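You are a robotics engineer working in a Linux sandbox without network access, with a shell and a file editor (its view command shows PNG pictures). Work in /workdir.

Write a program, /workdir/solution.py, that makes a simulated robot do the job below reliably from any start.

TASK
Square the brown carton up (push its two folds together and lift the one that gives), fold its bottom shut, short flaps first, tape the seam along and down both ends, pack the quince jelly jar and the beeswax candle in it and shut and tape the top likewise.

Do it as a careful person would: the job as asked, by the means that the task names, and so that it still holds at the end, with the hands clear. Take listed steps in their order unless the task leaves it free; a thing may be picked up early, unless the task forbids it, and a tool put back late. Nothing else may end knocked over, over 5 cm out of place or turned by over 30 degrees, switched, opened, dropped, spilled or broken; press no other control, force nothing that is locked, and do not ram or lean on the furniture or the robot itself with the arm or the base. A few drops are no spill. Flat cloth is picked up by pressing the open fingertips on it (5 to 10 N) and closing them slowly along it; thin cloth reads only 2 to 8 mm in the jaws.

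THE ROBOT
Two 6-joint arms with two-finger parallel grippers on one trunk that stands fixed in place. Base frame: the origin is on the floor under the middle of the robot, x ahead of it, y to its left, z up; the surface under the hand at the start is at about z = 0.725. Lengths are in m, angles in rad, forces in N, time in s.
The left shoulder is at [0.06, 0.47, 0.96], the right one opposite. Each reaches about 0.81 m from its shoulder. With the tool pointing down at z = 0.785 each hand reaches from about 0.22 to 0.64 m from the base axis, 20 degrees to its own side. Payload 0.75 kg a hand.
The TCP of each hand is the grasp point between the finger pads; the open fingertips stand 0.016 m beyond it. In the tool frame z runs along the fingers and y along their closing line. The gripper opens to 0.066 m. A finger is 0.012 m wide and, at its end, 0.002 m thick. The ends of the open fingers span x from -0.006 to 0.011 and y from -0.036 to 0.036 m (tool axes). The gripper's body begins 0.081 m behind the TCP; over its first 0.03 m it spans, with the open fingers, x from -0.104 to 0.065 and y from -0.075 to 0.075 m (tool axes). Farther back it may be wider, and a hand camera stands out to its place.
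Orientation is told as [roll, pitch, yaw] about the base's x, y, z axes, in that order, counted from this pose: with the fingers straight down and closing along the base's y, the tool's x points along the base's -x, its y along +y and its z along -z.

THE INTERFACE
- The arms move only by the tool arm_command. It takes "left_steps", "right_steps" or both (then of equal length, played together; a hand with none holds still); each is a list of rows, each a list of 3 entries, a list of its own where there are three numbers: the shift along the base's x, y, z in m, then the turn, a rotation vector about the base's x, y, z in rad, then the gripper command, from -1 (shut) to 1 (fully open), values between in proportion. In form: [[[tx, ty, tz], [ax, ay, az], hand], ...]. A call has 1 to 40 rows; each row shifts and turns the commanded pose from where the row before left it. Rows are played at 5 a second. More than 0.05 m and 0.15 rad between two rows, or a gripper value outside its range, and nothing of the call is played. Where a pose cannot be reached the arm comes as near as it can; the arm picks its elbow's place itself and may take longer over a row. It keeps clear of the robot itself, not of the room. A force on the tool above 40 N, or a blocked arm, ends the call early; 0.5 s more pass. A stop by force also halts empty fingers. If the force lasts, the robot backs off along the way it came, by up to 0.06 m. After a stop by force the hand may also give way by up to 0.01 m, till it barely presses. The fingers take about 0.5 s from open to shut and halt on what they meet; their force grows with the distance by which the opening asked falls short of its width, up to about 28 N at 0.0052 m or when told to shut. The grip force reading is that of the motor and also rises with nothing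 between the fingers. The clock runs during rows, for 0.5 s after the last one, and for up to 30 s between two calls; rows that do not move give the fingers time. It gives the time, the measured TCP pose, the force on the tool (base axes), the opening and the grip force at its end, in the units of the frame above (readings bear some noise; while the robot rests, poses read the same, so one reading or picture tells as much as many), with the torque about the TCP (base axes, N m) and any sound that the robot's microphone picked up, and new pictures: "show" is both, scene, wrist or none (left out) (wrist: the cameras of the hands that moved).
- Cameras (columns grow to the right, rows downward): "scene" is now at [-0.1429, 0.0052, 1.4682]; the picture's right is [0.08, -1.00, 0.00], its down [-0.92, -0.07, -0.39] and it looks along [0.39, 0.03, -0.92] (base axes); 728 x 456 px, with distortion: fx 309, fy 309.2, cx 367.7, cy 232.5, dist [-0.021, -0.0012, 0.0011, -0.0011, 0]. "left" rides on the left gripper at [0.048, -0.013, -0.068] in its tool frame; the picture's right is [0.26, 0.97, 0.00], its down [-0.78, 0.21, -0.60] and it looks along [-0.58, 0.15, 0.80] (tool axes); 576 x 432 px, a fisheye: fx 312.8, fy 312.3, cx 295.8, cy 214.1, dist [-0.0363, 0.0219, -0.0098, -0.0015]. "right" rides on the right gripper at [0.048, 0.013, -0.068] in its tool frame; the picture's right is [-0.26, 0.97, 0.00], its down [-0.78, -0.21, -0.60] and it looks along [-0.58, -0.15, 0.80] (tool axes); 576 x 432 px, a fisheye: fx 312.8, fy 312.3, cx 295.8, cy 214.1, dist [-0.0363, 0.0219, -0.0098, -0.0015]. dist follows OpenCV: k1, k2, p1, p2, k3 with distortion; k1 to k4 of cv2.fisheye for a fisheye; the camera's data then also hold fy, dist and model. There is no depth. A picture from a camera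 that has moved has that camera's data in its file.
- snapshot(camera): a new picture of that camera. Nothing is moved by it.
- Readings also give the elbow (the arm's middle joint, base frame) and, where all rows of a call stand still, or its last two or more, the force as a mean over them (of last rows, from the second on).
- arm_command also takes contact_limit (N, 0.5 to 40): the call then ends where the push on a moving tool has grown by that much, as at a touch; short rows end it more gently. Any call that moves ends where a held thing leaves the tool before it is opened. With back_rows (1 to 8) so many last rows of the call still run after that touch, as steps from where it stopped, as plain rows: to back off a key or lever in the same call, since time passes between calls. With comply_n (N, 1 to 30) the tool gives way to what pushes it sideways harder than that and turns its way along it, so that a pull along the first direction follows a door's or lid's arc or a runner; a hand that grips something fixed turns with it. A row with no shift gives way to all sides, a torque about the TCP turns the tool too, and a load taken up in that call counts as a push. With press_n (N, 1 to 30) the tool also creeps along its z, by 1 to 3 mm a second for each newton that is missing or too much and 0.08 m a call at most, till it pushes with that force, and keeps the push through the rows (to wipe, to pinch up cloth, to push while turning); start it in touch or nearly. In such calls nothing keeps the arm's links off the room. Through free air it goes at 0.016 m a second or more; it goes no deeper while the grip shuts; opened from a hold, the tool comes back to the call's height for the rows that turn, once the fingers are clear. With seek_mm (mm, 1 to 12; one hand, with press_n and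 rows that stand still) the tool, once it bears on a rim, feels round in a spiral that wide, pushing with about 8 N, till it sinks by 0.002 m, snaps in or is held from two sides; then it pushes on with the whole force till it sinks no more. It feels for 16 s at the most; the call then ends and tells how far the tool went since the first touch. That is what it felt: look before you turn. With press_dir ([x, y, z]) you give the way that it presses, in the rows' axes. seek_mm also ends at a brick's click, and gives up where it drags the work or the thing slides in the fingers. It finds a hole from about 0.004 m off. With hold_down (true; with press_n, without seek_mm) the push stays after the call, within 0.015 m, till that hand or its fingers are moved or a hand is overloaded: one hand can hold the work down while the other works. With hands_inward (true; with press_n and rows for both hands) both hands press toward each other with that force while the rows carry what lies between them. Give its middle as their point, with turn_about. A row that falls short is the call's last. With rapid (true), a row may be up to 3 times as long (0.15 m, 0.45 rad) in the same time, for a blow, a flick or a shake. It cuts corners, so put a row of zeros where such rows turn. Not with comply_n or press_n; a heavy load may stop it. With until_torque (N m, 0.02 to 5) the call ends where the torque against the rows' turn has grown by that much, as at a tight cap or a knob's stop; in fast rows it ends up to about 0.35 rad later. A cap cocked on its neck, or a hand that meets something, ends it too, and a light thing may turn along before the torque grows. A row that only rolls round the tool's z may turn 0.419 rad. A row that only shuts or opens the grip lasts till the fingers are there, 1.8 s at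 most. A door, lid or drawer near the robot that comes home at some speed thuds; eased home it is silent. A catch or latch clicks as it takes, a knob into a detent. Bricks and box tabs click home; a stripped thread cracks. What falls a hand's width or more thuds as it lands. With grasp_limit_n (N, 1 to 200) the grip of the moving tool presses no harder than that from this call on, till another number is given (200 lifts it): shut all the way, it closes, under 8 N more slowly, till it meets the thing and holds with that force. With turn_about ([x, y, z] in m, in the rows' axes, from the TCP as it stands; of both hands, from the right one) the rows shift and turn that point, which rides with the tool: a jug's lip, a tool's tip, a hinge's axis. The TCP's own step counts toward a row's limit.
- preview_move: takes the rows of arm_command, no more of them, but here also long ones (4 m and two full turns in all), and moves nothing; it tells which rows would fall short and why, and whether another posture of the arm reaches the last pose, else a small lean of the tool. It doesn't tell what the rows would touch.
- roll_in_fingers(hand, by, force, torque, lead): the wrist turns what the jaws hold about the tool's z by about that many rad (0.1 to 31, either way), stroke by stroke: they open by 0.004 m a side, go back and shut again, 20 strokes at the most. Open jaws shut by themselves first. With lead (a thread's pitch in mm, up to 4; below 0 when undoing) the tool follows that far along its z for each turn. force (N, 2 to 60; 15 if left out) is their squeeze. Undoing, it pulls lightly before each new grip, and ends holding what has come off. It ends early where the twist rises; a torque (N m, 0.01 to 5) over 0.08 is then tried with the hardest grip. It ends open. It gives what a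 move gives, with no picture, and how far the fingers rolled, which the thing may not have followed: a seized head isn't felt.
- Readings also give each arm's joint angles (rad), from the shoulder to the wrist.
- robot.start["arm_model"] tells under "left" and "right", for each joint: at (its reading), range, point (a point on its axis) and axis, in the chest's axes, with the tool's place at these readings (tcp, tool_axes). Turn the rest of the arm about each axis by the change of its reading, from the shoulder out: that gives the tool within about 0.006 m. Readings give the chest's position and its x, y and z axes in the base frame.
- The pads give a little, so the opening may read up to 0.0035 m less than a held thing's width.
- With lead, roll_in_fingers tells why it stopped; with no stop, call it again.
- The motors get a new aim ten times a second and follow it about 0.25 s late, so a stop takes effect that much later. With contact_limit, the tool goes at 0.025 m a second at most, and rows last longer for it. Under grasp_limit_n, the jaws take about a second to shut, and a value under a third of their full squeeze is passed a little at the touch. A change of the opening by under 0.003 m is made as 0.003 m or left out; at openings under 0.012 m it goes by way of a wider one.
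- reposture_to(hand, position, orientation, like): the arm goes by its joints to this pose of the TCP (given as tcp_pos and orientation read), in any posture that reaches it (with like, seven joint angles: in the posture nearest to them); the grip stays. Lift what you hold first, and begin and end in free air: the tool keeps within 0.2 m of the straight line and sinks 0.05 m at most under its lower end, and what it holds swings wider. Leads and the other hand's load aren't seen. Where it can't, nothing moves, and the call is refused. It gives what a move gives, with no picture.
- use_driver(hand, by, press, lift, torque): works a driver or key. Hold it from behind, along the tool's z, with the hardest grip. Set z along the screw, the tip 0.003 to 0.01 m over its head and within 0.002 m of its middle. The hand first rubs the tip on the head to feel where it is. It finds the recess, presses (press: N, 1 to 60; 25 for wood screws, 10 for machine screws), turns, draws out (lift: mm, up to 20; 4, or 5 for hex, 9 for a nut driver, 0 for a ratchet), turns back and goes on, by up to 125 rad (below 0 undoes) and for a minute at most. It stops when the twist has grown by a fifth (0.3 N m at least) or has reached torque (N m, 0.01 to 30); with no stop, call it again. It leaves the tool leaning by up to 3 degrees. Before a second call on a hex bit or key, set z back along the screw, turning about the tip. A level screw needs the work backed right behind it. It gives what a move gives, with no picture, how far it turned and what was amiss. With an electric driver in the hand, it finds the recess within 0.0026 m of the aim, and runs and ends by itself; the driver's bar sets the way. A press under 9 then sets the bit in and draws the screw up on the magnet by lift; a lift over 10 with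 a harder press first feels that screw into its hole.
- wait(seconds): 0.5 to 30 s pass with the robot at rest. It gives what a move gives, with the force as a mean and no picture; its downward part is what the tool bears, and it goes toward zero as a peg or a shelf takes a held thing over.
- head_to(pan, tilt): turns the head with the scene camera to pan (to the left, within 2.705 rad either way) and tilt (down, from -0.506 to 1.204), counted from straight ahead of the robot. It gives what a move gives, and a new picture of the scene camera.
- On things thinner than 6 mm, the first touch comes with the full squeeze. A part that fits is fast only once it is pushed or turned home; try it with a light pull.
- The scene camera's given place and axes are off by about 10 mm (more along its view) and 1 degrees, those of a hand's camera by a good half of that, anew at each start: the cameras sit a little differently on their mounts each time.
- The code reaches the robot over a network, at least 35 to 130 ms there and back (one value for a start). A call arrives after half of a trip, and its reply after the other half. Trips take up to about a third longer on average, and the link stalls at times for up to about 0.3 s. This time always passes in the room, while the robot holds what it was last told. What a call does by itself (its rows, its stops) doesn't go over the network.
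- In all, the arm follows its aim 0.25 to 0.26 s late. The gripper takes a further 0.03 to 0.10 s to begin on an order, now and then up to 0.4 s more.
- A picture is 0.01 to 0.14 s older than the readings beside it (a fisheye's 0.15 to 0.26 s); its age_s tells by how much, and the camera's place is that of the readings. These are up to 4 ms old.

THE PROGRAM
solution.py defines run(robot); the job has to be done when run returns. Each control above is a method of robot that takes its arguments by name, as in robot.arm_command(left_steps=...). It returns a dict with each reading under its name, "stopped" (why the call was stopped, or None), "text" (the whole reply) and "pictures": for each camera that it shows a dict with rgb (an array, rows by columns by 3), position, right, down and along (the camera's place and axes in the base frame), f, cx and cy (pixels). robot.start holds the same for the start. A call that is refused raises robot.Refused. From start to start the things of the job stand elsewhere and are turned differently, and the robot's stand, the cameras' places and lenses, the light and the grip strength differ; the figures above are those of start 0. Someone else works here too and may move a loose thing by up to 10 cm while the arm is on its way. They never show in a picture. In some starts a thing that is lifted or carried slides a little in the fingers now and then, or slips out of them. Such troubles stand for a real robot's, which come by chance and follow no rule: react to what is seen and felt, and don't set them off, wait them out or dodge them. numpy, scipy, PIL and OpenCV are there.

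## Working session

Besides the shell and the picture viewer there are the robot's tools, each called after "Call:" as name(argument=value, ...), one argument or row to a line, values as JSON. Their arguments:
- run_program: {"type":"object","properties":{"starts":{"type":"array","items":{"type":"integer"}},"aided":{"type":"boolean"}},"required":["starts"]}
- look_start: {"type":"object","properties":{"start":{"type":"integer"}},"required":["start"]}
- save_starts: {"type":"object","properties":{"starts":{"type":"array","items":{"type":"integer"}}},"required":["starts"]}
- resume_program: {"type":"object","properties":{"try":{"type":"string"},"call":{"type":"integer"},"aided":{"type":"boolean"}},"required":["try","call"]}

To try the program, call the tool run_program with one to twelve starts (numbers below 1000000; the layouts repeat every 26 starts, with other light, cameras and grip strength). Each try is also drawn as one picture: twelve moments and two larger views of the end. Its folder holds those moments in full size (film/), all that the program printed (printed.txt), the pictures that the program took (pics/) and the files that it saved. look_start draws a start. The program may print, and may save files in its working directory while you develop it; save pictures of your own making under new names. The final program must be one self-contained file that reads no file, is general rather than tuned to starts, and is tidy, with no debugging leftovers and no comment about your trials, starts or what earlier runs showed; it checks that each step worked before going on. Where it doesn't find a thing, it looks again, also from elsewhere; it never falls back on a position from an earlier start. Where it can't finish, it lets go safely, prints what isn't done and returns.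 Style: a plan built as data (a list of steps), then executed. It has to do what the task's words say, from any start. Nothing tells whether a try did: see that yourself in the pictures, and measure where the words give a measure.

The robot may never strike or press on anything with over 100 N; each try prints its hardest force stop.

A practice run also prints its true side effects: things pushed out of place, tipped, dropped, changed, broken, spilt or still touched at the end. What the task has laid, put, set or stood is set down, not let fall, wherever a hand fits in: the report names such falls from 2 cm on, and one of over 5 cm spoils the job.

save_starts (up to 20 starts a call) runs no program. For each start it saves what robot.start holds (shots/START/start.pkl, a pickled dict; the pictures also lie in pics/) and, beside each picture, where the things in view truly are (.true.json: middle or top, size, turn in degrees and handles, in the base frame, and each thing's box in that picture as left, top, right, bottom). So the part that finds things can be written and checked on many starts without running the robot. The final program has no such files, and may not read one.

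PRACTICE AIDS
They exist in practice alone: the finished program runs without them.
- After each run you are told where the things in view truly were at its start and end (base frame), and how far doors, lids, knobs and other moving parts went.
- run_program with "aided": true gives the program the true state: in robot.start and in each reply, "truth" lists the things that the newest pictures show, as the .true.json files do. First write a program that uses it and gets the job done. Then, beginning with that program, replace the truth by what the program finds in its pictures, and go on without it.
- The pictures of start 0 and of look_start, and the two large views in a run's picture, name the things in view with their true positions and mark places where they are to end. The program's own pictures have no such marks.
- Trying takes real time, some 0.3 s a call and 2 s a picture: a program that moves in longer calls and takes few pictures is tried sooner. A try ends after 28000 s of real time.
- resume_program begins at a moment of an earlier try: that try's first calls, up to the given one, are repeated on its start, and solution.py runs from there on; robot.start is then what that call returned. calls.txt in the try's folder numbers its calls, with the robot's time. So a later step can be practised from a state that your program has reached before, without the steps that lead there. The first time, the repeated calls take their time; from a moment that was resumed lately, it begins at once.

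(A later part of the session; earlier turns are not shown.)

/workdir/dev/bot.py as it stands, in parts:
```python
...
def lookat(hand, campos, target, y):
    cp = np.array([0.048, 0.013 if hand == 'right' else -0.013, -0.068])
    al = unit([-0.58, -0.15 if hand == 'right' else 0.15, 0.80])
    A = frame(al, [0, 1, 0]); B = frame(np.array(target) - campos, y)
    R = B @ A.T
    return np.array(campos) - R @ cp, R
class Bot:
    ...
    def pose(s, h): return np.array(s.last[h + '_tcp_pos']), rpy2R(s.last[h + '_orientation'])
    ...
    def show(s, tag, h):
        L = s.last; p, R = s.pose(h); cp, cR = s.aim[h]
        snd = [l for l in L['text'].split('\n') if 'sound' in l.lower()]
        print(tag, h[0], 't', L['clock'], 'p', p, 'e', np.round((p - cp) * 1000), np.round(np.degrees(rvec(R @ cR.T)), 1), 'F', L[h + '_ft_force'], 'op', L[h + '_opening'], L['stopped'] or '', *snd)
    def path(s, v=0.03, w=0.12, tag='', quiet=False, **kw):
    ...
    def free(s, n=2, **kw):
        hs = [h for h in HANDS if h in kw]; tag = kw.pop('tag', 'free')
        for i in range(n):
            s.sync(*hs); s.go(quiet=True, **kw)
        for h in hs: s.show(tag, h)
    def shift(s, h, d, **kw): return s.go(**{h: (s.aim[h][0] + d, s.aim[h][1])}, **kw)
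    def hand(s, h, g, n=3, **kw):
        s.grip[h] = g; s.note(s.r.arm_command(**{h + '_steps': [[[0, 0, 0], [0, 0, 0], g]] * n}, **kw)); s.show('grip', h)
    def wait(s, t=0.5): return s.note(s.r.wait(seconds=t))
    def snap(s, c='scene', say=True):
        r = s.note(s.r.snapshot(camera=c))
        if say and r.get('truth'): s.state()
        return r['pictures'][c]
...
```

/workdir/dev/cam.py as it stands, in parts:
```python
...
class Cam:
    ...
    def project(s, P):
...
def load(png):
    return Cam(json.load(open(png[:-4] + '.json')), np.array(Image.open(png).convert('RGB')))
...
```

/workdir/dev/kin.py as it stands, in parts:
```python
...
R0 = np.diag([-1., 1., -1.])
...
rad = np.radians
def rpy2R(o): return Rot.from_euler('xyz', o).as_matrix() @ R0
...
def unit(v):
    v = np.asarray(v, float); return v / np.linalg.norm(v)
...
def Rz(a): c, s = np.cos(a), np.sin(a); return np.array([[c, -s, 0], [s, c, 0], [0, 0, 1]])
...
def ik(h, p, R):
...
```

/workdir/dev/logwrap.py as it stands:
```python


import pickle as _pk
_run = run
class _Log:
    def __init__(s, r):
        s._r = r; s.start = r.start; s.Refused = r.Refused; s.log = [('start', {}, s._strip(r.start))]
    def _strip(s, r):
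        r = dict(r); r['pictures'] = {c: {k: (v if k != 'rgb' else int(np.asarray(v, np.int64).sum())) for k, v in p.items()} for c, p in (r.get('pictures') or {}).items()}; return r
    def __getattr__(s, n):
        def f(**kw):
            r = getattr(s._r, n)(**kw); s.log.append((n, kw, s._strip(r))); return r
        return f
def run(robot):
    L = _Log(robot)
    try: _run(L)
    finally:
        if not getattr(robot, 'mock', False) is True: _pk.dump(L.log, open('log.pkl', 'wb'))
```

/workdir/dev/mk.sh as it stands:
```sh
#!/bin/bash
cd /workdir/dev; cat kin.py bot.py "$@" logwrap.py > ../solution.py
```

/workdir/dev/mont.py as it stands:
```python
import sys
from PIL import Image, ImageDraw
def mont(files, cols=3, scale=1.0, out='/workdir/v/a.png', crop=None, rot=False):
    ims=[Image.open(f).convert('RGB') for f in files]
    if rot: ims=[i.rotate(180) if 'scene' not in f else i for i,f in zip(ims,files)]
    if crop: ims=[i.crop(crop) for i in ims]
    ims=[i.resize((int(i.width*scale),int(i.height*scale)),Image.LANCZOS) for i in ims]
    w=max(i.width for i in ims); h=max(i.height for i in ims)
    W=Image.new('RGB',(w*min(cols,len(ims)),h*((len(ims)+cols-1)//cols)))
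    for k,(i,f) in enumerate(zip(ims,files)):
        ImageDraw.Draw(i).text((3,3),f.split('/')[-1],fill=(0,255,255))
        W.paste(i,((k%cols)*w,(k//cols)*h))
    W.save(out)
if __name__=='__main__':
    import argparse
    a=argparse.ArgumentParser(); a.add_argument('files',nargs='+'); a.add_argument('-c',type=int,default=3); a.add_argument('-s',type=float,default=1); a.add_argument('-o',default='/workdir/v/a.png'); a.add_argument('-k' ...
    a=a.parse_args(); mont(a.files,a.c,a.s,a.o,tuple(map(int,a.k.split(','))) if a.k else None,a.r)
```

```bash
cd /workdir; head -32 runs/016_start0/printed.txt | cut -c1-190; ls runs/016_start0/pics | grep png | tr '\n' ' '; python3 dev/mont.py $(ls runs/016_start0/pics/*scene.png | tail -9) -c 3 -k 260,170,580,370 -s 1.4
```

```text
free l t 3.8 p [0.322 0.125 0.893] e [-0.  1.  2.] [ 0.2 -0.7 -0.3] F [0.5, 0.5, 1.0] op 0.0 
free r t 3.8 p [ 0.422 -0.244  0.898] e [ 2. -3.  8.] [ 0.8 -0.1 -0.5] F [0.5, 0.7, 1.7] op 0.0 
   TRUE bbf=0 btf=0 bw=178 fbf=0 ftf=0 gun [0.383, -0.346, 0.754] y7.0 t0 lbf=0 ltf=0 lw=2 ton [0.354, 0.005, 0.727] y-75.0 t0
free l t 6.2 p [0.322 0.125 0.76 ] e [-1.  1. -1.] [0.  0.2 0.1] F [0.3, -0.4, 0.9] op 0.0 
free r t 6.2 p [ 0.418 -0.242  0.757] e [-2. -0. -3.] [-0.2  0.4 -0.3] F [-0.6, -0.7, 0.2] op 0.0 
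touch l t 8.0 p [0.321 0.126 0.743] e [-1.  2. 23.] [ 0.4  0.3 -0.1] F [0.8, 0.8, 4.8] op 0.0 stopped in row 6 (left hand): the force on the tool changed by as much as was asked; the command
rest l t 9.1 p [0.321 0.126 0.743] e [0. 0. 0.] [-0.  -0.   0.1] F [0.8, 0.5, 5.3] op 0.0 
touch r t 10.6 p [ 0.416 -0.24   0.747] e [-4.  1. 27.] [-0.2  0.6 -0.3] F [0.4, 0.8, -0.8] op 0.0 stopped in row 5 (right hand): the force on the tool changed by as much as was asked; the c
rest r t 11.7 p [ 0.416 -0.24   0.747] e [0. 0. 0.] [0. 0. 0.] F [-0.5, 1.2, -0.8] op 0.0 
   TRUE bbf=0 btf=0 bw=178 fbf=0 ftf=0 gun [0.383, -0.347, 0.754] y7.0 t0 lbf=0 ltf=0 lw=2 ton [0.354, 0.005, 0.727] y-75.0 t0
 l t 13.4 p [0.327 0.108 0.746] e [0. 1. 2.] [-0.   0.1  0.2] F [-0.5, 2.1, 0.8] op 0.0 
 r t 15.0 p [ 0.409 -0.226  0.749] e [-2. -5.  0.] [-0.2  0.4  0.1] F [-0.8, -1.5, -0.7] op 0.0 
   TRUE bbf=0 btf=0 bw=178 fbf=0 ftf=0 gun [0.383, -0.347, 0.754] y7.0 t0 lbf=0 ltf=0 lw=2 rbf=-0 rw=2 ton [0.354, 0.005, 0.727] y-75.0 t0
 r t 15.8 p [ 0.408 -0.221  0.749] e [-2. -5.  1.] [-0.3  0.3  0.1] F [-0.3, -1.4, 0.0] op 0.0 
 l t 15.8 p [0.326 0.108 0.746] e [0. 1. 1.] [-0.   0.1  0.1] F [-1.1, 1.7, 1.2] op 0.0 
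   TRUE bbf=0 btf=0 bw=178 fbf=0 ftf=0 gun [0.383, -0.347, 0.754] y7.0 t0 lbf=0 ltf=0 lw=2 rbf=-0 rw=2 ton [0.354, 0.01, 0.727] y-76.0 t0
 r t 16.6 p [ 0.409 -0.22   0.749] e [ 1. -9.  1.] [-0.3  0.2 -0.5] F [-0.5, -2.7, 0.9] op 0.0 
 l t 16.6 p [0.326 0.108 0.746] e [-0.  1.  1.] [0.1 0.1 0.1] F [-2.1, 3.1, 1.5] op 0.0 
   TRUE bbf=0 btf=0 bw=178 fbf=0 ftf=0 gun [0.383, -0.347, 0.754] y7.0 t0 lbf=0 ltf=0 lw=2 rbf=-0 rw=2 ton [0.354, 0.01, 0.727] y-76.0 t0
 r t 17.4 p [ 0.411 -0.219  0.75 ] e [  4. -13.   2.] [-0.3 -0.  -0.8] F [-1.6, -4.7, 0.4] op 0.0 
 l t 17.4 p [0.327 0.109 0.745] e [0. 3. 1.] [0.1 0.2 0.2] F [-2.7, 4.6, 1.7] op 0.0 
   TRUE bbf=0 btf=0 bw=178 fbf=0 ftf=0 gun [0.383, -0.347, 0.754] y7.0 t0 lbf=0 ltf=0 lw=2 rbf=-0 rw=2 ton [0.354, 0.011, 0.727] y-76.0 t0
a10 r t 18.5 p [ 0.409 -0.219  0.759] e [  3. -14.  -8.] [-1.   1.1 -1.2] F [1.1, -4.0, -1.2] op 0.0 
 l t 18.5 p [0.327 0.11  0.745] e [0. 3. 1.] [0.2 0.2 0.2] F [-2.8, 5.8, 3.2] op 0.0 
   TRUE bbf=0 btf=0 bw=178 fbf=0 ftf=0 gun [0.383, -0.347, 0.754] y7.0 t0 lbf=0 ltf=0 lw=2 rbf=-0 rw=2 ton [0.353, 0.011, 0.73] y-76.0 t2
a20 r t 19.5 p [ 0.411 -0.217  0.777] e [  6. -18.  -8.] [-1.1  1.1 -1.5] F [-0.2, -5.4, -2.6] op 0.0 
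 l t 19.5 p [0.327 0.11  0.745] e [1. 3. 1.] [0.3 0.3 0.3] F [-3.3, 5.4, 4.3] op 0.0 
   TRUE bbf=0 btf=0 bw=178 fbf=0 ftf=0 gun [0.383, -0.347, 0.754] y7.0 t0 lbf=0 ltf=0 lw=2 rbf=-0 rw=2 ton [0.354, 0.012, 0.735] y-76.0 t5
a40 r t 21.1 p [ 0.416 -0.21   0.81 ] e [ 17. -32.  -9.] [-1.5  0.2 -2.6] F [2.2, -11.9, 0.2] op 0.0 
 l t 21.1 p [0.328 0.112 0.745] e [1. 5. 1.] [0.6 0.5 0.5] F [-3.9, 10.0, 8.4] op 0.0 
   TRUE bbf=0 btf=0 bw=178 fbf=0 ftf=0 gun [0.383, -0.347, 0.754] y7.0 t0 lbf=0 ltf=0 lw=2 rbf=-0 rw=2 ton [0.356, 0.015, 0.745] y-74.0 t11
a60 r t 22.8 p [ 0.427 -0.198  0.836] e [ 37. -54.  -7.] [-2.  -0.5 -4.7] F [2.6, -20.5, 3.3] op 0.0 
000_left.png 000_right.png 000_scene.png 001_scene.png 003_scene.png 011_scene.png 012_left.png 013_right.png 016_scene.png 018_scene.png 020_scene.png 022_scene.png 024_scene.png 026_scene.png 028_scene.png 030_scene.png 032_scene.png 034_scene.png 036_scene.png 038_scene.png 
```

View /workdir/v/a.png

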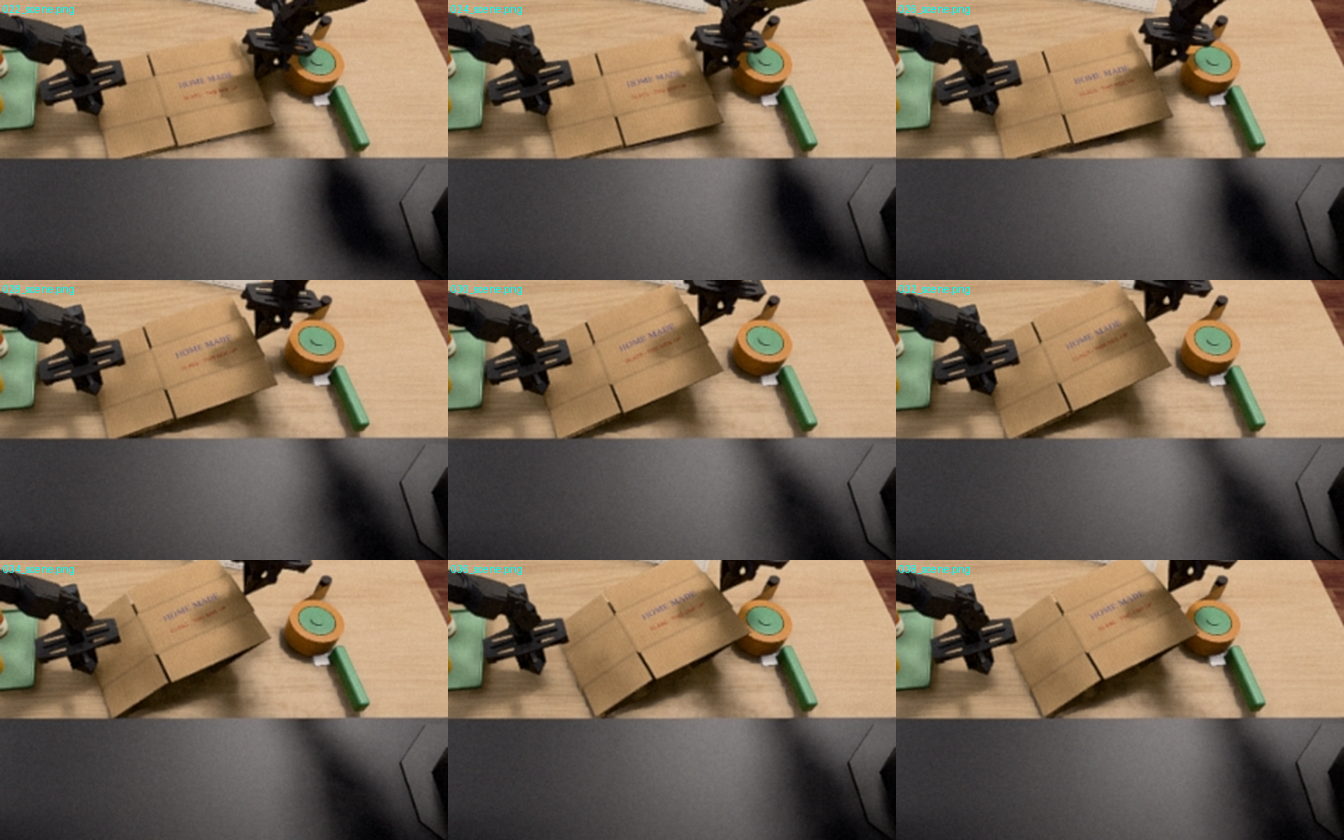

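```bash
cd /workdir; python3 - <<'E'
import pickle,sys
sys.path.insert(0,'dev')
from kin import *
log=pickle.load(open('runs/016_start0/log.pkl','rb'))
for k in (0,-1):
    T={t['name']:t for t in log[k][2]['truth']}
    for n,t in T.items():
        if 'carton' in n: print({a:b for a,b in t.items() if a not in('box','boxes')})
    print()
for n,kw,r in log[-8:]:
    if n=='arm_command': print(r['text'][-600:]); print()
E
python3 dev/mont.py runs/016_start0/pics/012_left.png runs/016_start0/pics/013_right.png -c 2 -r -s 1.2
```

```text
{'name': 'brown carton', 'centre': [0.354, 0.005, 0.727], 'size': [0.2, 0.101, 0.004], 'yaw': -75.0, 'tilt': 0, 'foot_top_z': [0.725, 0.728]}
{'name': 'brown carton inside', 'top': [0.311, -0.007, 0.793], 'size': [0.188, 0.118], 'yaw': -75.0}
{'name': 'brown carton left bottom flap', 'centre': [0.268, 0.018, 0.733], 'handles': [[0.249, -0.008, 0.734]], 'moves': 'turns', 'axis': [0.25, -0.97, 0.03], 'pivot': [0.3, 0.027, 0.733], 'now': 0.0, 'shut_open': [90.0, 0.0]}
{'name': 'brown carton front bottom flap', 'centre': [0.273, -0.017, 0.727], 'handles': [[0.241, 0.008, 0.727]], 'moves': 'turns', 'axis': [-0.25, 0.97, 0.0], 'pivot': [0.305, -0.008, 0.727], 'now': 0.0, 'shut_open': [90.0, 0.0]}
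{'name': 'brown carton left wall', 'centre': [0.345, 0.039, 0.733], 'moves': 'turns', 'axis': [-0.97, -0.25, 0.0], 'pivot': [0.362, -0.024, 0.733], 'now': 2.0, 'shut_open': [90.0, 0.0]}
{'name': 'brown carton back bottom flap', 'centre': [0.306, -0.142, 0.735], 'handles': [[0.29, -0.18, 0.735]], 'moves': 'turns', 'axis': [0.25, -0.97, 0.0], 'pivot': [0.338, -0.134, 0.735], 'now': 0.0, 'shut_open': [90.0, 0.0]}
{'name': 'brown carton left top flap', 'centre': [0.423, 0.059, 0.733], 'handles': [[0.447, 0.065, 0.733]], 'moves': 'turns', 'axis': [-0.25, 0.97, -0.03], 'pivot': [0.391, 0.05, 0.733], 'now': 0.0, 'shut_open': [90.0, 0.0]}
{'name': 'brown carton back wall', 'centre': [0.387, -0.121, 0.735], 'moves': 'turns', 'axis': [-0.97, -0.25, 0.0], 'pivot': [0.412, -0.218, 0.733], 'now': 178.0, 'shut_open': [90.0, 0.0]}
{'name': 'brown carton front top flap', 'centre': [0.435, 0.026, 0.727], 'handles': [[0.459, 0.032, 0.727]], 'moves': 'turns', 'axis': [0.25, -0.97, 0.0], 'pivot': [0.403, 0.017, 0.727], 'now': 0.0, 'shut_open': [90.0, 0.0]}
{'name': 'brown carton back top flap', 'centre': [0.468, -0.1, 0.735], 'handles': [[0.492, -0.094, 0.735]], 'moves': 'turns', 'axis': [-0.25, 0.97, 0.0], 'pivot': [0.436, -0.108, 0.735], 'now': 0.0, 'shut_open': [90.0, 0.0]}

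{'name': 'brown carton', 'centre': [0.37, -0.038, 0.746], 'size': [0.2, 0.101, 0.004], 'yaw': -66.0, 'tilt': 11, 'foot_top_z': [0.725, 0.768]}
{'name': 'brown carton inside', 'top': [0.325, -0.043, 0.813], 'size': [0.188, 0.118], 'yaw': -66.0}
{'name': 'brown carton right wall', 'centre': [0.433, -0.181, 0.796], 'moves': 'turns', 'axis': [-0.92, -0.4, 0.02], 'pivot': [0.409, -0.127, 0.767], 'now': 17.4, 'shut_open': [90.0, 0.0]}
{'name': 'brown carton right bottom flap', 'centre': [0.36, -0.212, 0.798], 'handles': [[0.33, -0.205, 0.788]], 'moves': 'turns', 'axis': [-0.36, 0.8, -0.47], 'pivot': [0.39, -0.199, 0.797], 'now': -0.0, 'shut_open': [90.0, 0.0]}
{'name': 'brown carton back wall', 'centre': [0.416, -0.141, 0.812], 'moves': 'turns', 'axis': [-0.92, -0.4, 0.02], 'pivot': [0.456, -0.232, 0.829], 'now': 162.6, 'shut_open': [90.0, 0.0]}
{'name': 'brown carton left wall', 'centre': [0.353, 0.001, 0.762], 'moves': 'turns', 'axis': [-0.92, -0.4, 0.02], 'pivot': [0.377, -0.052, 0.791], 'now': 17.4, 'shut_open': [90.0, 0.0]}
{'name': 'brown carton left top flap', 'centre': [0.427, 0.033, 0.761], 'handles': [[0.449, 0.043, 0.76]], 'moves': 'turns', 'axis': [-0.36, 0.8, -0.47], 'pivot': [0.396, 0.02, 0.761], 'now': 0.0, 'shut_open': [90.0, 0.0]}
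{'name': 'brown carton back bottom flap', 'centre': [0.34, -0.175, 0.813], 'handles': [[0.33, -0.214, 0.82]], 'moves': 'turns', 'axis': [0.39, -0.9, 0.19], 'pivot': [0.37, -0.162, 0.813], 'now': 0.0, 'shut_open': [90.0, 0.0]}
{'name': 'brown carton back top flap', 'centre': [0.493, -0.108, 0.81], 'handles': [[0.516, -0.098, 0.81]], 'moves': 'turns', 'axis': [-0.39, 0.9, -0.19], 'pivot': [0.463, -0.121, 0.811], 'now': 0.0, 'shut_open': [90.0, 0.0]}
{'name': 'brown carton left bottom flap', 'centre': [0.28, -0.031, 0.763], 'handles': [[0.265, -0.057, 0.774]], 'moves': 'turns', 'axis': [0.36, -0.8, 0.47], 'pivot': [0.311, -0.017, 0.763], 'now': 0.0, 'shut_open': [90.0, 0.0]}
{'name': 'brown carton front bottom flap', 'centre': [0.293, -0.071, 0.748], 'handles': [[0.258, -0.052, 0.742]], 'moves': 'turns', 'axis': [-0.39, 0.9, -0.19], 'pivot': [0.324, -0.058, 0.747], 'now': -0.0, 'shut_open': [90.0, 0.0]}
{'name': 'carton leaflet', 'centre': [0.747, -0.074, 0.858], 'size': [0.42, 0.193, 0.265], 'yaw': -106.0, 'tilt': 0, 'foot_top_z': [0.725, 0.99]}

pos: [0.4329, -0.1935, 0.8422]
right_orientation: [0.307, -0.011, 0.166]
right_ft_force: [1.2, 1.0, -0.7]
right_ft_torque: [-0.05, 0.03, 0.01]
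right_opening: 0.0
right_grasp_force: 22.5
right_joint angles: [0.517, 0.471, 0.0, 1.691, 0.368, 0.894, 0.127]
right_elbow: [0.2249, -0.376, 1.1999]
right joints allow a turn about the tool's z of: [2.793, -3.142]
chest position: [-0.0001, -0.0, 0.9598]
chest axes: [[1.0, 0.0, 0.0], [0.0, 1.0, 0.0], [0.0, 0.0, 1.0]]
head pan, tilt: [0.0, 0.949]
stops so far: 1
stopped in row 3 (right hand): the arm was blocked; the commanded pose is now the measured one

, 0.852]
right_orientation: [0.307, -0.023, 0.114]
right_ft_force: [1.9, -0.5, -1.0]
right_ft_torque: [0.06, 0.05, -0.03]
right_opening: 0.0
right_grasp_force: 22.4
right_joint angles: [0.536, 0.475, 0.0, 1.649, 0.349, 0.899, 0.216]
right_elbow: [0.223, -0.373, 1.1999]
right joints allow a turn about the tool's z of: [2.793, -3.142]
chest position: [-0.0001, -0.0, 0.9598]
chest axes: [[1.0, 0.0001, -0.0001], [-0.0001, 1.0, 0.0001], [0.0001, -0.0001, 1.0]]
head pan, tilt: [0.0, 0.949]
stops so far: 2
stopped in row 10 (right hand): the arm was blocked; the commanded pose is now the measured one

gles: [0.876, 0.62, 0.0, 1.81, 0.138, 0.609, 1.058]
left_elbow: [0.2031, 0.2991, 1.17]
right_tcp_pos: [0.455, -0.2411, 0.8455]
right_orientation: [0.302, -0.014, 0.116]
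right_ft_force: [3.3, 1.6, -1.2]
right_ft_torque: [-0.03, -0.14, -0.01]
right_opening: 0.0
right_grasp_force: 22.4
right_joint angles: [0.401, 0.454, 0.0, 1.709, 0.365, 0.911, 0.07]
right_elbow: [0.23, -0.398, 1.2038]
right joints allow a turn about the tool's z of: [2.967, -2.967]
chest position: [-0.0001, -0.0, 0.9598]
chest axes: [[1.0, 0.0, 0.0], [0.0, 1.0, 0.0], [0.0, 0.0, 1.0]]
head pan, tilt: [0.0, 0.949]
stops so far: 2
```

View /workdir/v/a.png

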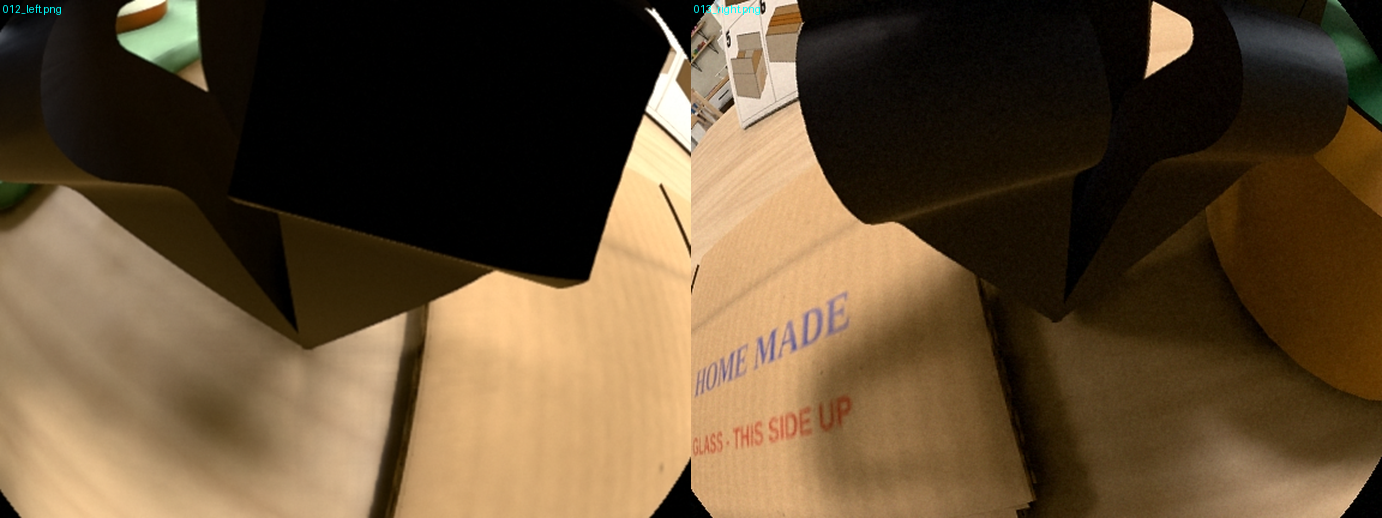

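```bash
cd /workdir; sed -n 26,37p runs/016_start0/calls.txt | tr '\n' ';'; cat > dev/e11.py <<'E'
def run(robot):
    b = Bot(robot); b.snap(); b.snap('right', False); b.snap('left', False)
    c = np.array(b.T['brown carton']['centre']); A = Rz(rad(b.T['brown carton']['yaw'] + 90)); ex = -A[:, 1]
    for i in range(10):
        d = unit(b.pose('left')[0] - b.pose('right')[0]); d[2] = 0
        b.shift('right', 0.015 * d + 0.002 * Z, v=0.005); b.show('', 'left'); b.snap()
    b.snap('right', False)
E
dev/mk.sh e11.py
```

```text
26 21.1 s arm_command;27 21.2 s snapshot;28 22.8 s arm_command;29 22.8 s snapshot;30 23.9 s arm_command;31 23.9 s snapshot;32 26.4 s arm_command;33 26.5 s snapshot;34 28.2 s arm_command;35 28.3 s snapshot;36 31.9 s wait;37 31.9 s snapshot;
```

Call:
resume_program(
  try="runs/016_start0",
  call=32,
  aided=true,
)

```text
start 0: the program ran to its end; ended at 39 s after 24 calls; force stops 0; side effects: gift carton back is still touched; gift carton left is still touched; picture: runs/017_start0/film.png
truly, at the start (base frame, m): brown carton middle [0.354, 0.005, 0.727], turned -75.0 degrees; quince jelly jar middle [0.427, 0.326, 0.763], turned -84.0 degrees; brown carton inside top [0.311, -0.007, 0.793], turned -75.0 degrees; beeswax candle middle [0.337, 0.317, 0.76], turned 6.0 degrees; brown carton left bottom flap middle [0.268, 0.018, 0.733], turned to 0.0 degrees (shut 90.0, open 0.0); brown carton front bottom flap middle [0.273, -0.017, 0.727], turned to 0.0 degrees (shut 90.0, open 0.0); brown carton left wall middle [0.345, 0.039, 0.733], turned to 2.0 degrees (shut 90.0, open 0.0); brown carton back bottom flap middle [0.306, -0.142, 0.735], turned to 0.0 degrees (shut 90.0, open 0.0); brown carton left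 top flap middle [0.423, 0.059, 0.733], turned to 0.0 degrees (shut 90.0, open 0.0); brown carton back wall middle [0.387, -0.121, 0.735], turned to 178.0 degrees (shut 90.0, open 0.0); brown carton front top flap middle [0.435, 0.026, 0.727], turned to 0.0 degrees (shut 90.0, open 0.0); gift tray middle [0.382, 0.321, 0.732], turned -84.0 degrees; brown carton back top flap middle [0.468, -0.1, 0.735], turned to 0.0 degrees (shut 90.0, open 0.0); green tape gun middle [0.383, -0.346, 0.754], turned 7.0 degrees
truly, at the end (base frame, m): brown carton middle [0.379, 0.036, 0.738], turned -64.0 degrees; quince jelly jar middle [0.427, 0.326, 0.763], turned -84.0 degrees; brown carton inside top [0.335, 0.022, 0.804], turned -64.0 degrees; beeswax candle middle [0.337, 0.317, 0.76], turned 6.0 degrees; brown carton left wall middle [0.351, 0.092, 0.782], turned to 47.3 degrees (shut 90.0, open 0.0); brown carton right wall middle [0.441, -0.089, 0.802], turned to 47.3 degrees (shut 90.0, open 0.0); brown carton left top flap middle [0.422, 0.127, 0.782], turned to 0.0 degrees (shut 90.0, open 0.0); brown carton left bottom flap middle [0.279, 0.056, 0.782], turned to 0.0 degrees (shut 90.0, open 0.0); brown carton right bottom flap middle [0.369, -0.125, 0.802], turned to -0.0 degrees (shut 90.0, open 0.0); brown carton back wall middle [0.413, -0.033, 0.847], turned to 132.7 degrees (shut 90.0, open 0.0); brown carton back bottom flap middle [0.338, -0.07, 0.847], turned to 0.0 degrees (shut 90.0, open 0.0); brown carton front bottom flap middle [0.304, -0.002, 0.738], turned to -0.0 degrees (shut 90.0, open 0.0); brown carton back top flap middle [0.488, 0.005, 0.847], turned to 0.0 degrees (shut 90.0, open 0.0); gift tray middle [0.382, 0.321, 0.732], turned -84.0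 degrees; green tape gun middle [0.383, -0.347, 0.754], turned 7.0 degrees; carton leaflet middle [0.747, -0.074, 0.858], turned -106.0 degrees
truly, parts that move: brown carton left bottom flap turns from 90 (shut) to 0 (open) degrees: 0 at the start, 0 to 0 on the way, 0 at the end; brown carton front bottom flap turns from 90 (shut) to 0 (open) degrees: 0 at the start, 0 to 0 on the way, -0 at the end; brown carton left wall turns from 90 (shut) to 0 (open) degrees: 2 at the start, 2 to 51.2 on the way, 47.3 at the end; brown carton back bottom flap turns from 90 (shut) to 0 (open) degrees: 0 at the start, 0 to 0 on the way, 0 at the end; brown carton left top flap turns from 90 (shut) to 0 (open) degrees: 0 at the start, 0 to 0 on the way, 0 at the end; brown carton back wall turns from 90 (shut) to 0 (open) degrees: 178 at the start, 128.8 to 178 on the way, 132.7 at the end; brown carton front top flap turns from 90 (shut) to 0 (open) degrees: 0 at the start, 0 to 0 on the way, 0 at the end; brown carton back top flap turns from 90 (shut) to 0 (open) degrees: 0 at the start, 0 to 0 on the way, 0 at the end
39 rbf=-0 rw=39 ton [0.366, 0.027, 0.738] y-68.0 t6
 r t 31.5 p [ 0.431 -0.147  0.862] e [ 10. -19.   2.] [-0.4 -0.4 -1.5] F [-0.4, -7.4, 2.0] op 0.0 
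 l t 31.5 p [0.332 0.125 0.744] e [3. 3. 0.] [0.2 0.2 0.3] F [-1.6, 4.4, 0.5] op 0.0 
   TRUE bbf=0 btf=0 bw=129 fbf=-0 gun [0.383, -0.347, 0.754] y7.0 t0 lbf=0 ltf=0 lw=51 rbf=-0 rw=51 ton [0.367, 0.026, 0.732] y-68.0 t3
 r t 32.7 p [ 0.436 -0.145  0.863] e [ 20. -30.   1.] [-0.8 -0.7 -2.2] F [0.2, -11.3, 1.7] op 0.0 
 l t 32.7 p [0.333 0.126 0.744] e [ 4.  4. -0.] [0.2 0.2 1.1] F [-2.3, 7.8, 1.0] op 0.0 
   TRUE bbf=0 btf=0 bw=129 fbf=-0 gun [0.383, -0.347, 0.754] y7.0 t0 lbf=0 ltf=0 lw=51 rbf=-0 rw=51 ton [0.37, 0.028, 0.732] y-67.0 t3
 r t 33.9 p [ 0.441 -0.143  0.864] e [ 30. -40.  -0.] [-1.3 -0.9 -3.1] F [1.1, -14.3, 1.8] op 0.0 
 l t 33.9 p [0.334 0.127 0.744] e [ 4.  5. -0.] [0.3 0.3 1.8] F [-3.6, 8.8, 5.0] op 0.0 
   TRUE bbf=0 btf=0 bw=129 fbf=-0 gun [0.383, -0.347, 0.754] y7.0 t0 lbf=0 ltf=0 lw=51 rbf=-0 rw=51 ton [0.372, 0.029, 0.733] y-66.0 t4
 r t 35.1 p [ 0.445 -0.141  0.865] e [ 39. -51.  -1.] [-1.6 -1.1 -4.4] F [1.1, -18.7, 2.0] op 0.0 
 l t 35.1 p [0.335 0.128 0.744] e [ 5.  6. -0.] [0.3 0.5 2.4] F [-4.5, 10.4, 9.1] op 0.0 
   TRUE bbf=0 btf=0 bw=130 fbf=-0 gun [0.383, -0.347, 0.754] y7.0 t0 lbf=0 ltf=0 lw=50 rbf=-0 rw=50 ton [0.374, 0.031, 0.734] y-65.0 t4
 r t 36.6 p [ 0.454 -0.142  0.867] e [ 53. -66.  -1.] [-2.  -1.5 -5.6] F [2.7, -0.1, 1.5] op 0.0 stopped in row 3 (right hand): the arm was blocked; the commanded pose is now the measured one
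 l t 36.6 p [0.335 0.129 0.744] e [ 5.  8. -0.] [0.3 0.9 3. ] F [-0.4, 2.2, 2.4] op 0.0 stopped in row 3 (right hand): the arm was blocked; the commanded pose is now the measured one
   TRUE bbf=0 btf=0 bw=136 fbf=-0 gun [0.383, -0.347, 0.754] y7.0 t0 lbf=0 ltf=0 lw=44 rbf=-0 rw=44 ton [0.376, 0.034, 0.737] y-64.0 t6
 r t 37.8 p [ 0.45  -0.139  0.866] e [ 2. -9. -2.] [-0.1  0.2 -0.5] F [1.1, -3.1, 1.2] op 0.0 
 l t 37.8 p [0.335 0.13  0.744] e [ 5.  8. -0.] [0.4 1.  3.1] F [-1.9, 2.6, 1.2] op 0.0 
   TRUE bbf=0 btf=0 bw=132 fbf=-0 gun [0.383, -0.347, 0.754] y7.0 t0 lbf=0 ltf=0 lw=48 rbf=-0 rw=48 ton [0.376, 0.033, 0.735] y-65.0 t5
 r t 39.0 p [ 0.455 -0.135  0.873] e [ 13. -18.   2.] [-0.1 -0.3 -1.9] F [-1.6, -9.0, 1.3] op 0.0 
 l t 39.0 p [0.336 0.131 0.744] e [ 7.  9. -0.] [0.3 1.1 3.9] F [-2.7, 4.9, 2.4] op 0.0 
   TRUE bbf=0 btf=0 bw=133 fbf=-0 gun [0.383, -0.347, 0.754] y7.0 t0 lbf=0 ltf=0 lw=47 rbf=-0 rw=47 ton [0.379, 0.036, 0.738] y-64.0 t6
```

```bash
cd /workdir; head -14 runs/017_start0/printed.txt | cut -c1-190; python3 dev/mont.py runs/017_start0/pics/00[23]_*.png $(ls runs/017_start0/pics/*right.png | tail -1)  $(ls runs/017_start0/pics/*scene.png | tail -1) -c 2 -r -s 1.0; ls runs/017_start0/pics | head -12
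```

```text
   TRUE bbf=0 btf=0 bw=161 fbf=0 ftf=0 gun [0.383, -0.347, 0.754] y7.0 t0 lbf=0 ltf=0 lw=19 rbf=-0 ton [0.366, 0.021, 0.747] y-69.0 t11
 r t 27.8 p [ 0.438 -0.18   0.851] e [  2. -11.  -3.] [-0.5  0.2 -0.5] F [-0.7, -3.3, 0.7] op 0.0 
 l t 27.8 p [0.33  0.122 0.744] e [ 0. -0.  0.] [-0.   0.1 -0.1] F [-1.2, 2.0, 1.0] op 0.0 
   TRUE bbf=0 btf=0 bw=160 fbf=-0 gun [0.383, -0.347, 0.754] y7.0 t0 lbf=0 ltf=0 lw=20 rbf=-0 rw=20 ton [0.363, 0.025, 0.747] y-69.0 t11
 r t 29.0 p [ 0.44  -0.172  0.857] e [  9. -17.   1.] [-0.4 -0.4 -1.4] F [-1.4, -5.2, 1.7] op 0.0 
 l t 29.0 p [0.332 0.124 0.744] e [ 2.  2. -0.] [0.1 0.1 0.3] F [-2.2, 3.8, -0.1] op 0.0 
   TRUE bbf=0 btf=0 bw=155 fbf=-0 gun [0.383, -0.347, 0.754] y7.0 t0 lbf=0 ltf=0 lw=25 rbf=-0 rw=25 ton [0.366, 0.027, 0.744] y-68.0 t10
 r t 30.2 p [ 0.436 -0.16   0.86 ] e [ 10. -19.   2.] [-0.2 -0.4 -1.8] F [-2.0, -5.9, 1.8] op 0.0 
 l t 30.2 p [0.332 0.125 0.745] e [2. 3. 0.] [0.1 0.2 0.3] F [-1.8, 3.1, 0.0] op 0.0 
   TRUE bbf=0 btf=0 bw=141 fbf=-0 gun [0.383, -0.347, 0.754] y7.0 t0 lbf=0 ltf=0 lw=39 rbf=-0 rw=39 ton [0.366, 0.027, 0.738] y-68.0 t6
 r t 31.5 p [ 0.431 -0.147  0.862] e [ 10. -19.   2.] [-0.4 -0.4 -1.5] F [-0.4, -7.4, 2.0] op 0.0 
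 l t 31.5 p [0.332 0.125 0.744] e [3. 3. 0.] [0.2 0.2 0.3] F [-1.6, 4.4, 0.5] op 0.0 
   TRUE bbf=0 btf=0 bw=129 fbf=-0 gun [0.383, -0.347, 0.754] y7.0 t0 lbf=0 ltf=0 lw=51 rbf=-0 rw=51 ton [0.367, 0.026, 0.732] y-68.0 t3
 r t 32.7 p [ 0.436 -0.145  0.863] e [ 20. -30.   1.] [-0.8 -0.7 -2.2] F [0.2, -11.3, 1.7] op 0.0 
039_scene.json
039_scene.png
040_right.json
040_right.png
041_left.json
041_left.png
043_scene.json
043_scene.png
045_scene.json
045_scene.png
047_scene.json
047_scene.pngTraceback (most recent call last):
  File "/workdir/dev/mont.py", line 17, in <module>
    a=a.parse_args(); mont(a.files,a.c,a.s,a.o,tuple(map(int,a.k.split(','))) if a.k else None,a.r)
                      ~~~~^^^^^^^^^^^^^^^^^^^^^^^^^^^^^^^^^^^^^^^^^^^^^^^^^^^^^^^^^^^^^^^^^^^^^^^^^
  File "/workdir/dev/mont.py", line 4, in mont
    ims=[Image.open(f).convert('RGB') for f in files]
         ~~~~~~~~~~^^^
    fp = builtins.open(filename, "rb")
FileNotFoundError: [Errno 2] No such file or directory: 'runs/017_start0/pics/00[23]_*.png'
```

View /workdir/v/a.png

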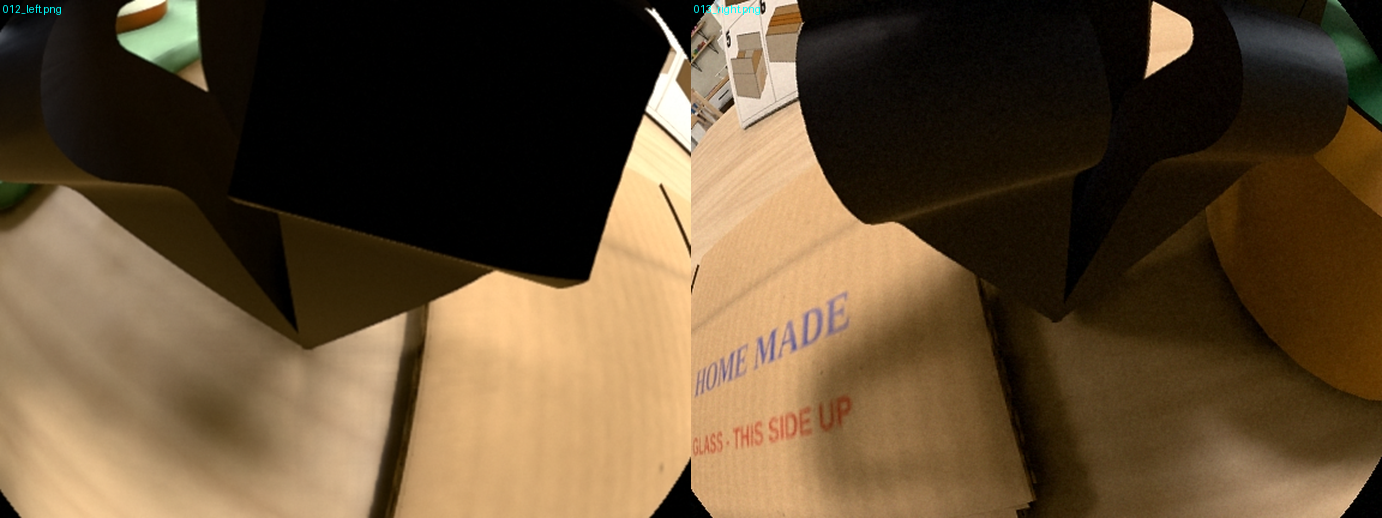

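```bash
cd /workdir; python3 dev/mont.py runs/017_start0/pics/04[01]_*.png $(ls runs/017_start0/pics/*right.png | tail -1)  $(ls runs/017_start0/pics/*scene.png | tail -1) -c 2 -r -s 0.9
```

```text
(no output)
```

View /workdir/v/a.png

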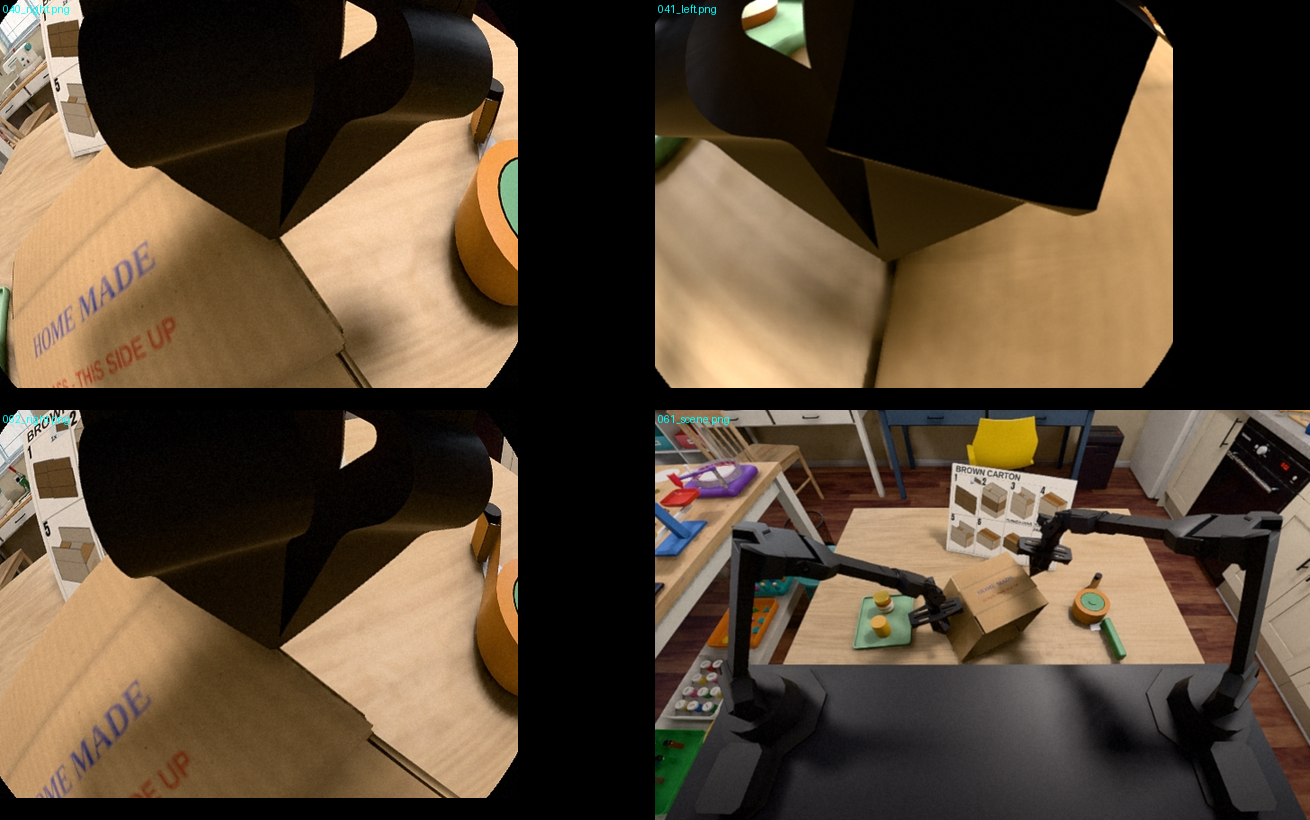

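```bash
cd /workdir; cat > dev/e12.py <<'E'
def run(robot):
    b = Bot(robot)
    p = np.array([0.42, -0.10, 0.90])
    cam = lookat('left', np.array([0.42, 0.14, 0.99]), p + [0, 0, 0.09], X)
    for k, yaw in enumerate((90, 0)):
        b.free(n=1, right=(p, Rz(rad(yaw)) @ R0, -1), left=(cam[0], cam[1], 1)); b.wait(1)
        b.snap('left', False)
        if k == 0:
            b.hand('right', 1, 5); b.wait(1); b.snap('left', False)
E
dev/mk.sh e12.py; python3 dev/mock.py shots/0 | grep -E '!!!|Error'; python3 - <<'E'
import sys; sys.path.insert(0,'/workdir/dev')
exec(open('/workdir/dev/kin.py').read()); exec(open('/workdir/dev/bot.py').read())
p = np.array([0.42, -0.10, 0.90])
for y in (X,-X):
    c=lookat('left', np.array([0.42, 0.14, 0.99]), p + [0, 0, 0.09], y); print(c, np.degrees(ik('left',*c)))
E
```

```text
(array([0.42 , 0.056, 0.989]), array([[ 0.088,  0.989, -0.122],
       [ 0.58 , -0.15 , -0.8  ],
       [-0.81 ,  0.   , -0.587]])) [[  33.453   24.467   85.383   59.278   58.736  -92.894]
 [  33.453   24.467   85.383 -120.722  -58.736   87.106]]
(array([0.42 , 0.056, 0.991]), array([[-0.088, -0.989,  0.122],
       [ 0.58 , -0.15 , -0.8  ],
       [ 0.81 , -0.   ,  0.587]])) [[  37.158   45.985  101.03   145.003  100.161   22.685]
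 [  37.158   45.985  101.03   -34.997 -100.161 -157.315]]
```

Call:
run_program(
  starts=[0],
  aided=true,
)

```text
start 0: the program ran to its end; ended at 14 s after 9 calls; force stops 0; side effects: none; picture: runs/018_start0/film.png
truly, at the start (base frame, m): brown carton middle [0.354, 0.005, 0.727], turned -75.0 degrees; quince jelly jar middle [0.427, 0.326, 0.763], turned -84.0 degrees; brown carton inside top [0.311, -0.007, 0.793], turned -75.0 degrees; beeswax candle middle [0.337, 0.317, 0.76], turned 6.0 degrees; brown carton left bottom flap middle [0.268, 0.018, 0.733], turned to 0.0 degrees (shut 90.0, open 0.0); brown carton front bottom flap middle [0.273, -0.017, 0.727], turned to 0.0 degrees (shut 90.0, open 0.0); brown carton left wall middle [0.345, 0.039, 0.733], turned to 2.0 degrees (shut 90.0, open 0.0); brown carton back bottom flap middle [0.306, -0.142, 0.735], turned to 0.0 degrees (shut 90.0, open 0.0); brown carton left top flap middle [0.423, 0.059, 0.733], turned to 0.0 degrees (shut 90.0, open 0.0); brown carton back wall middle [0.387, -0.121, 0.735], turned to 178.0 degrees (shut 90.0, open 0.0); brown carton front top flap middle [0.435, 0.026, 0.727], turned to 0.0 degrees (shut 90.0, open 0.0); gift tray middle [0.382, 0.321, 0.732], turned -84.0 degrees; brown carton back top flap middle [0.468, -0.1, 0.735], turned to 0.0 degrees (shut 90.0, open 0.0); green tape gun middle [0.383, -0.346, 0.754], turned 7.0 degrees
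truly, at the end (base frame, m): quince jelly jar middle [0.427, 0.326, 0.763], turned -84.0 degrees; brown carton inside top [0.311, -0.007, 0.793], turned -75.0 degrees; beeswax candle middle [0.337, 0.317, 0.76], turned 6.0 degrees; brown carton back wall middle [0.387, -0.121, 0.735], turned to 178.0 degrees (shut 90.0, open 0.0); brown carton back top flap middle [0.468, -0.1, 0.735], turned to 0.0 degrees (shut 90.0, open 0.0); brown carton back bottom flap middle [0.306, -0.142, 0.735], turned to 0.0 degrees (shut 90.0, open 0.0); brown carton front top flap middle [0.435, 0.026, 0.727], turned to 0.0 degrees (shut 90.0, open 0.0); brown carton left wall middle [0.345, 0.039, 0.733], turned to 2.0 degrees (shut 90.0, open 0.0); brown carton left top flap middle [0.423, 0.059, 0.733], turned to 0.0 degrees (shut 90.0, open 0.0); brown carton front bottom flap middle [0.273, -0.017, 0.727], turned to 0.0 degrees (shut 90.0, open 0.0); brown carton left bottom flap middle [0.268, 0.018, 0.733], turned to 0.0 degrees (shut 90.0, open 0.0); green tape gun middle [0.383, -0.346, 0.754], turned 7.0 degrees; carton leaflet middle [0.747, -0.074, 0.858], turned -106.0 degrees; gift tray middle [0.382, 0.321, 0.732], turned -84.0 degrees
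truly, parts that move: brown carton left bottom flap turns from 90 (shut) to 0 (open) degrees: 0 at the start, 0 to 0 on the way, 0 at the end; brown carton front bottom flap turns from 90 (shut) to 0 (open) degrees: 0 at the start, 0 to 0 on the way, 0 at the end; brown carton left wall turns from 90 (shut) to 0 (open) degrees: 2 at the start, 2 to 2 on the way, 2 at the end; brown carton back bottom flap turns from 90 (shut) to 0 (open) degrees: 0 at the start, 0 to 0 on the way, 0 at the end; brown carton left top flap turns from 90 (shut) to 0 (open) degrees: 0 at the start, 0 to 0 on the way, 0 at the end; brown carton back wall turns from 90 (shut) to 0 (open) degrees: 178 at the start, 178 to 178 on the way, 178 at the end; brown carton front top flap turns from 90 (shut) to 0 (open) degrees: 0 at the start, 0 to 0 on the way, 0 at the end; brown carton back top flap turns from 90 (shut) to 0 (open) degrees: 0 at the start, 0 to 0 on the way, 0 at the end
free l t 3.9 p [0.419 0.06  0.985] e [-1.  5. -4.] [ 0.1  1.2 -0.2] F [-2.7, 1.1, -0.4] op 0.0659 
free r t 3.9 p [ 0.418 -0.102  0.905] e [-2. -2.  5.] [-0.2  1.9 -0.3] F [-0.9, -1.1, 1.2] op 0.0 
grip r t 7.5 p [ 0.418 -0.102  0.904] e [-2. -2.  4.] [-0.1  2.1 -0.1] F [-0.8, -1.0, 0.7] op 0.0659 
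free l t 12.4 p [0.419 0.053 0.989] e [-2. -2. -0.] [-0.1  0.4 -0.4] F [-1.5, 1.3, -1.1] op 0.0659 
free r t 12.4 p [ 0.419 -0.1    0.9  ] e [-1.  0. -0.] [-1.2 -0.   0.5] F [-1.1, -1.8, 0.1] op 0.0
```

```bash
cd /workdir; ls runs/018_start0/pics; cat > dev/t4.py <<'E'
import sys,pickle,glob; sys.path.insert(0,'/workdir/dev')
from cam import *
log=pickle.load(open('/workdir/runs/018_start0/log.pkl','rb'))
poses=[];last=None
for n,kw,r in log:
    if 'right_tcp_pos' in r: last=r
    if n=='snapshot': poses.append((np.array(last['right_tcp_pos']),rpy2R(last['right_orientation'])))
fs=sorted(glob.glob('/workdir/runs/018_start0/pics/*left.png'))[1:]
out=[]
for k,(f,(p,R)) in enumerate(zip(fs,poses)):
    c=load(f); ax=R[:,1] if k<2 else R[:,0]
    u,v=np.meshgrid(np.arange(-.12,.12,.0005),np.arange(-.2,.04,.0005))
    P=p+u[...,None]*ax+v[...,None]*R[:,2]
    uv=c.project(P).astype(np.float32); im=cv2.remap(c.rgb,uv[...,0],uv[...,1],cv2.INTER_CUBIC)
    im=(255*(im/255.)**.6).astype(np.uint8)
    for t in range(0,481,40):
        im[t:t+1,::4]=(0,255,255); im[::4,t:t+1]=(0,255,255)
    im[400:401]=(255,0,0); im[:,240:241]=(255,0,0)
    out.append(im)
Image.fromarray(np.hstack(out)).save('/workdir/v/a.png')
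E
python3 dev/t4.py
```

```text
000_left.json
000_left.png
000_right.json
000_right.png
000_scene.json
000_scene.png
004_left.json
004_left.png
007_left.json
007_left.png
011_left.json
011_left.png
```

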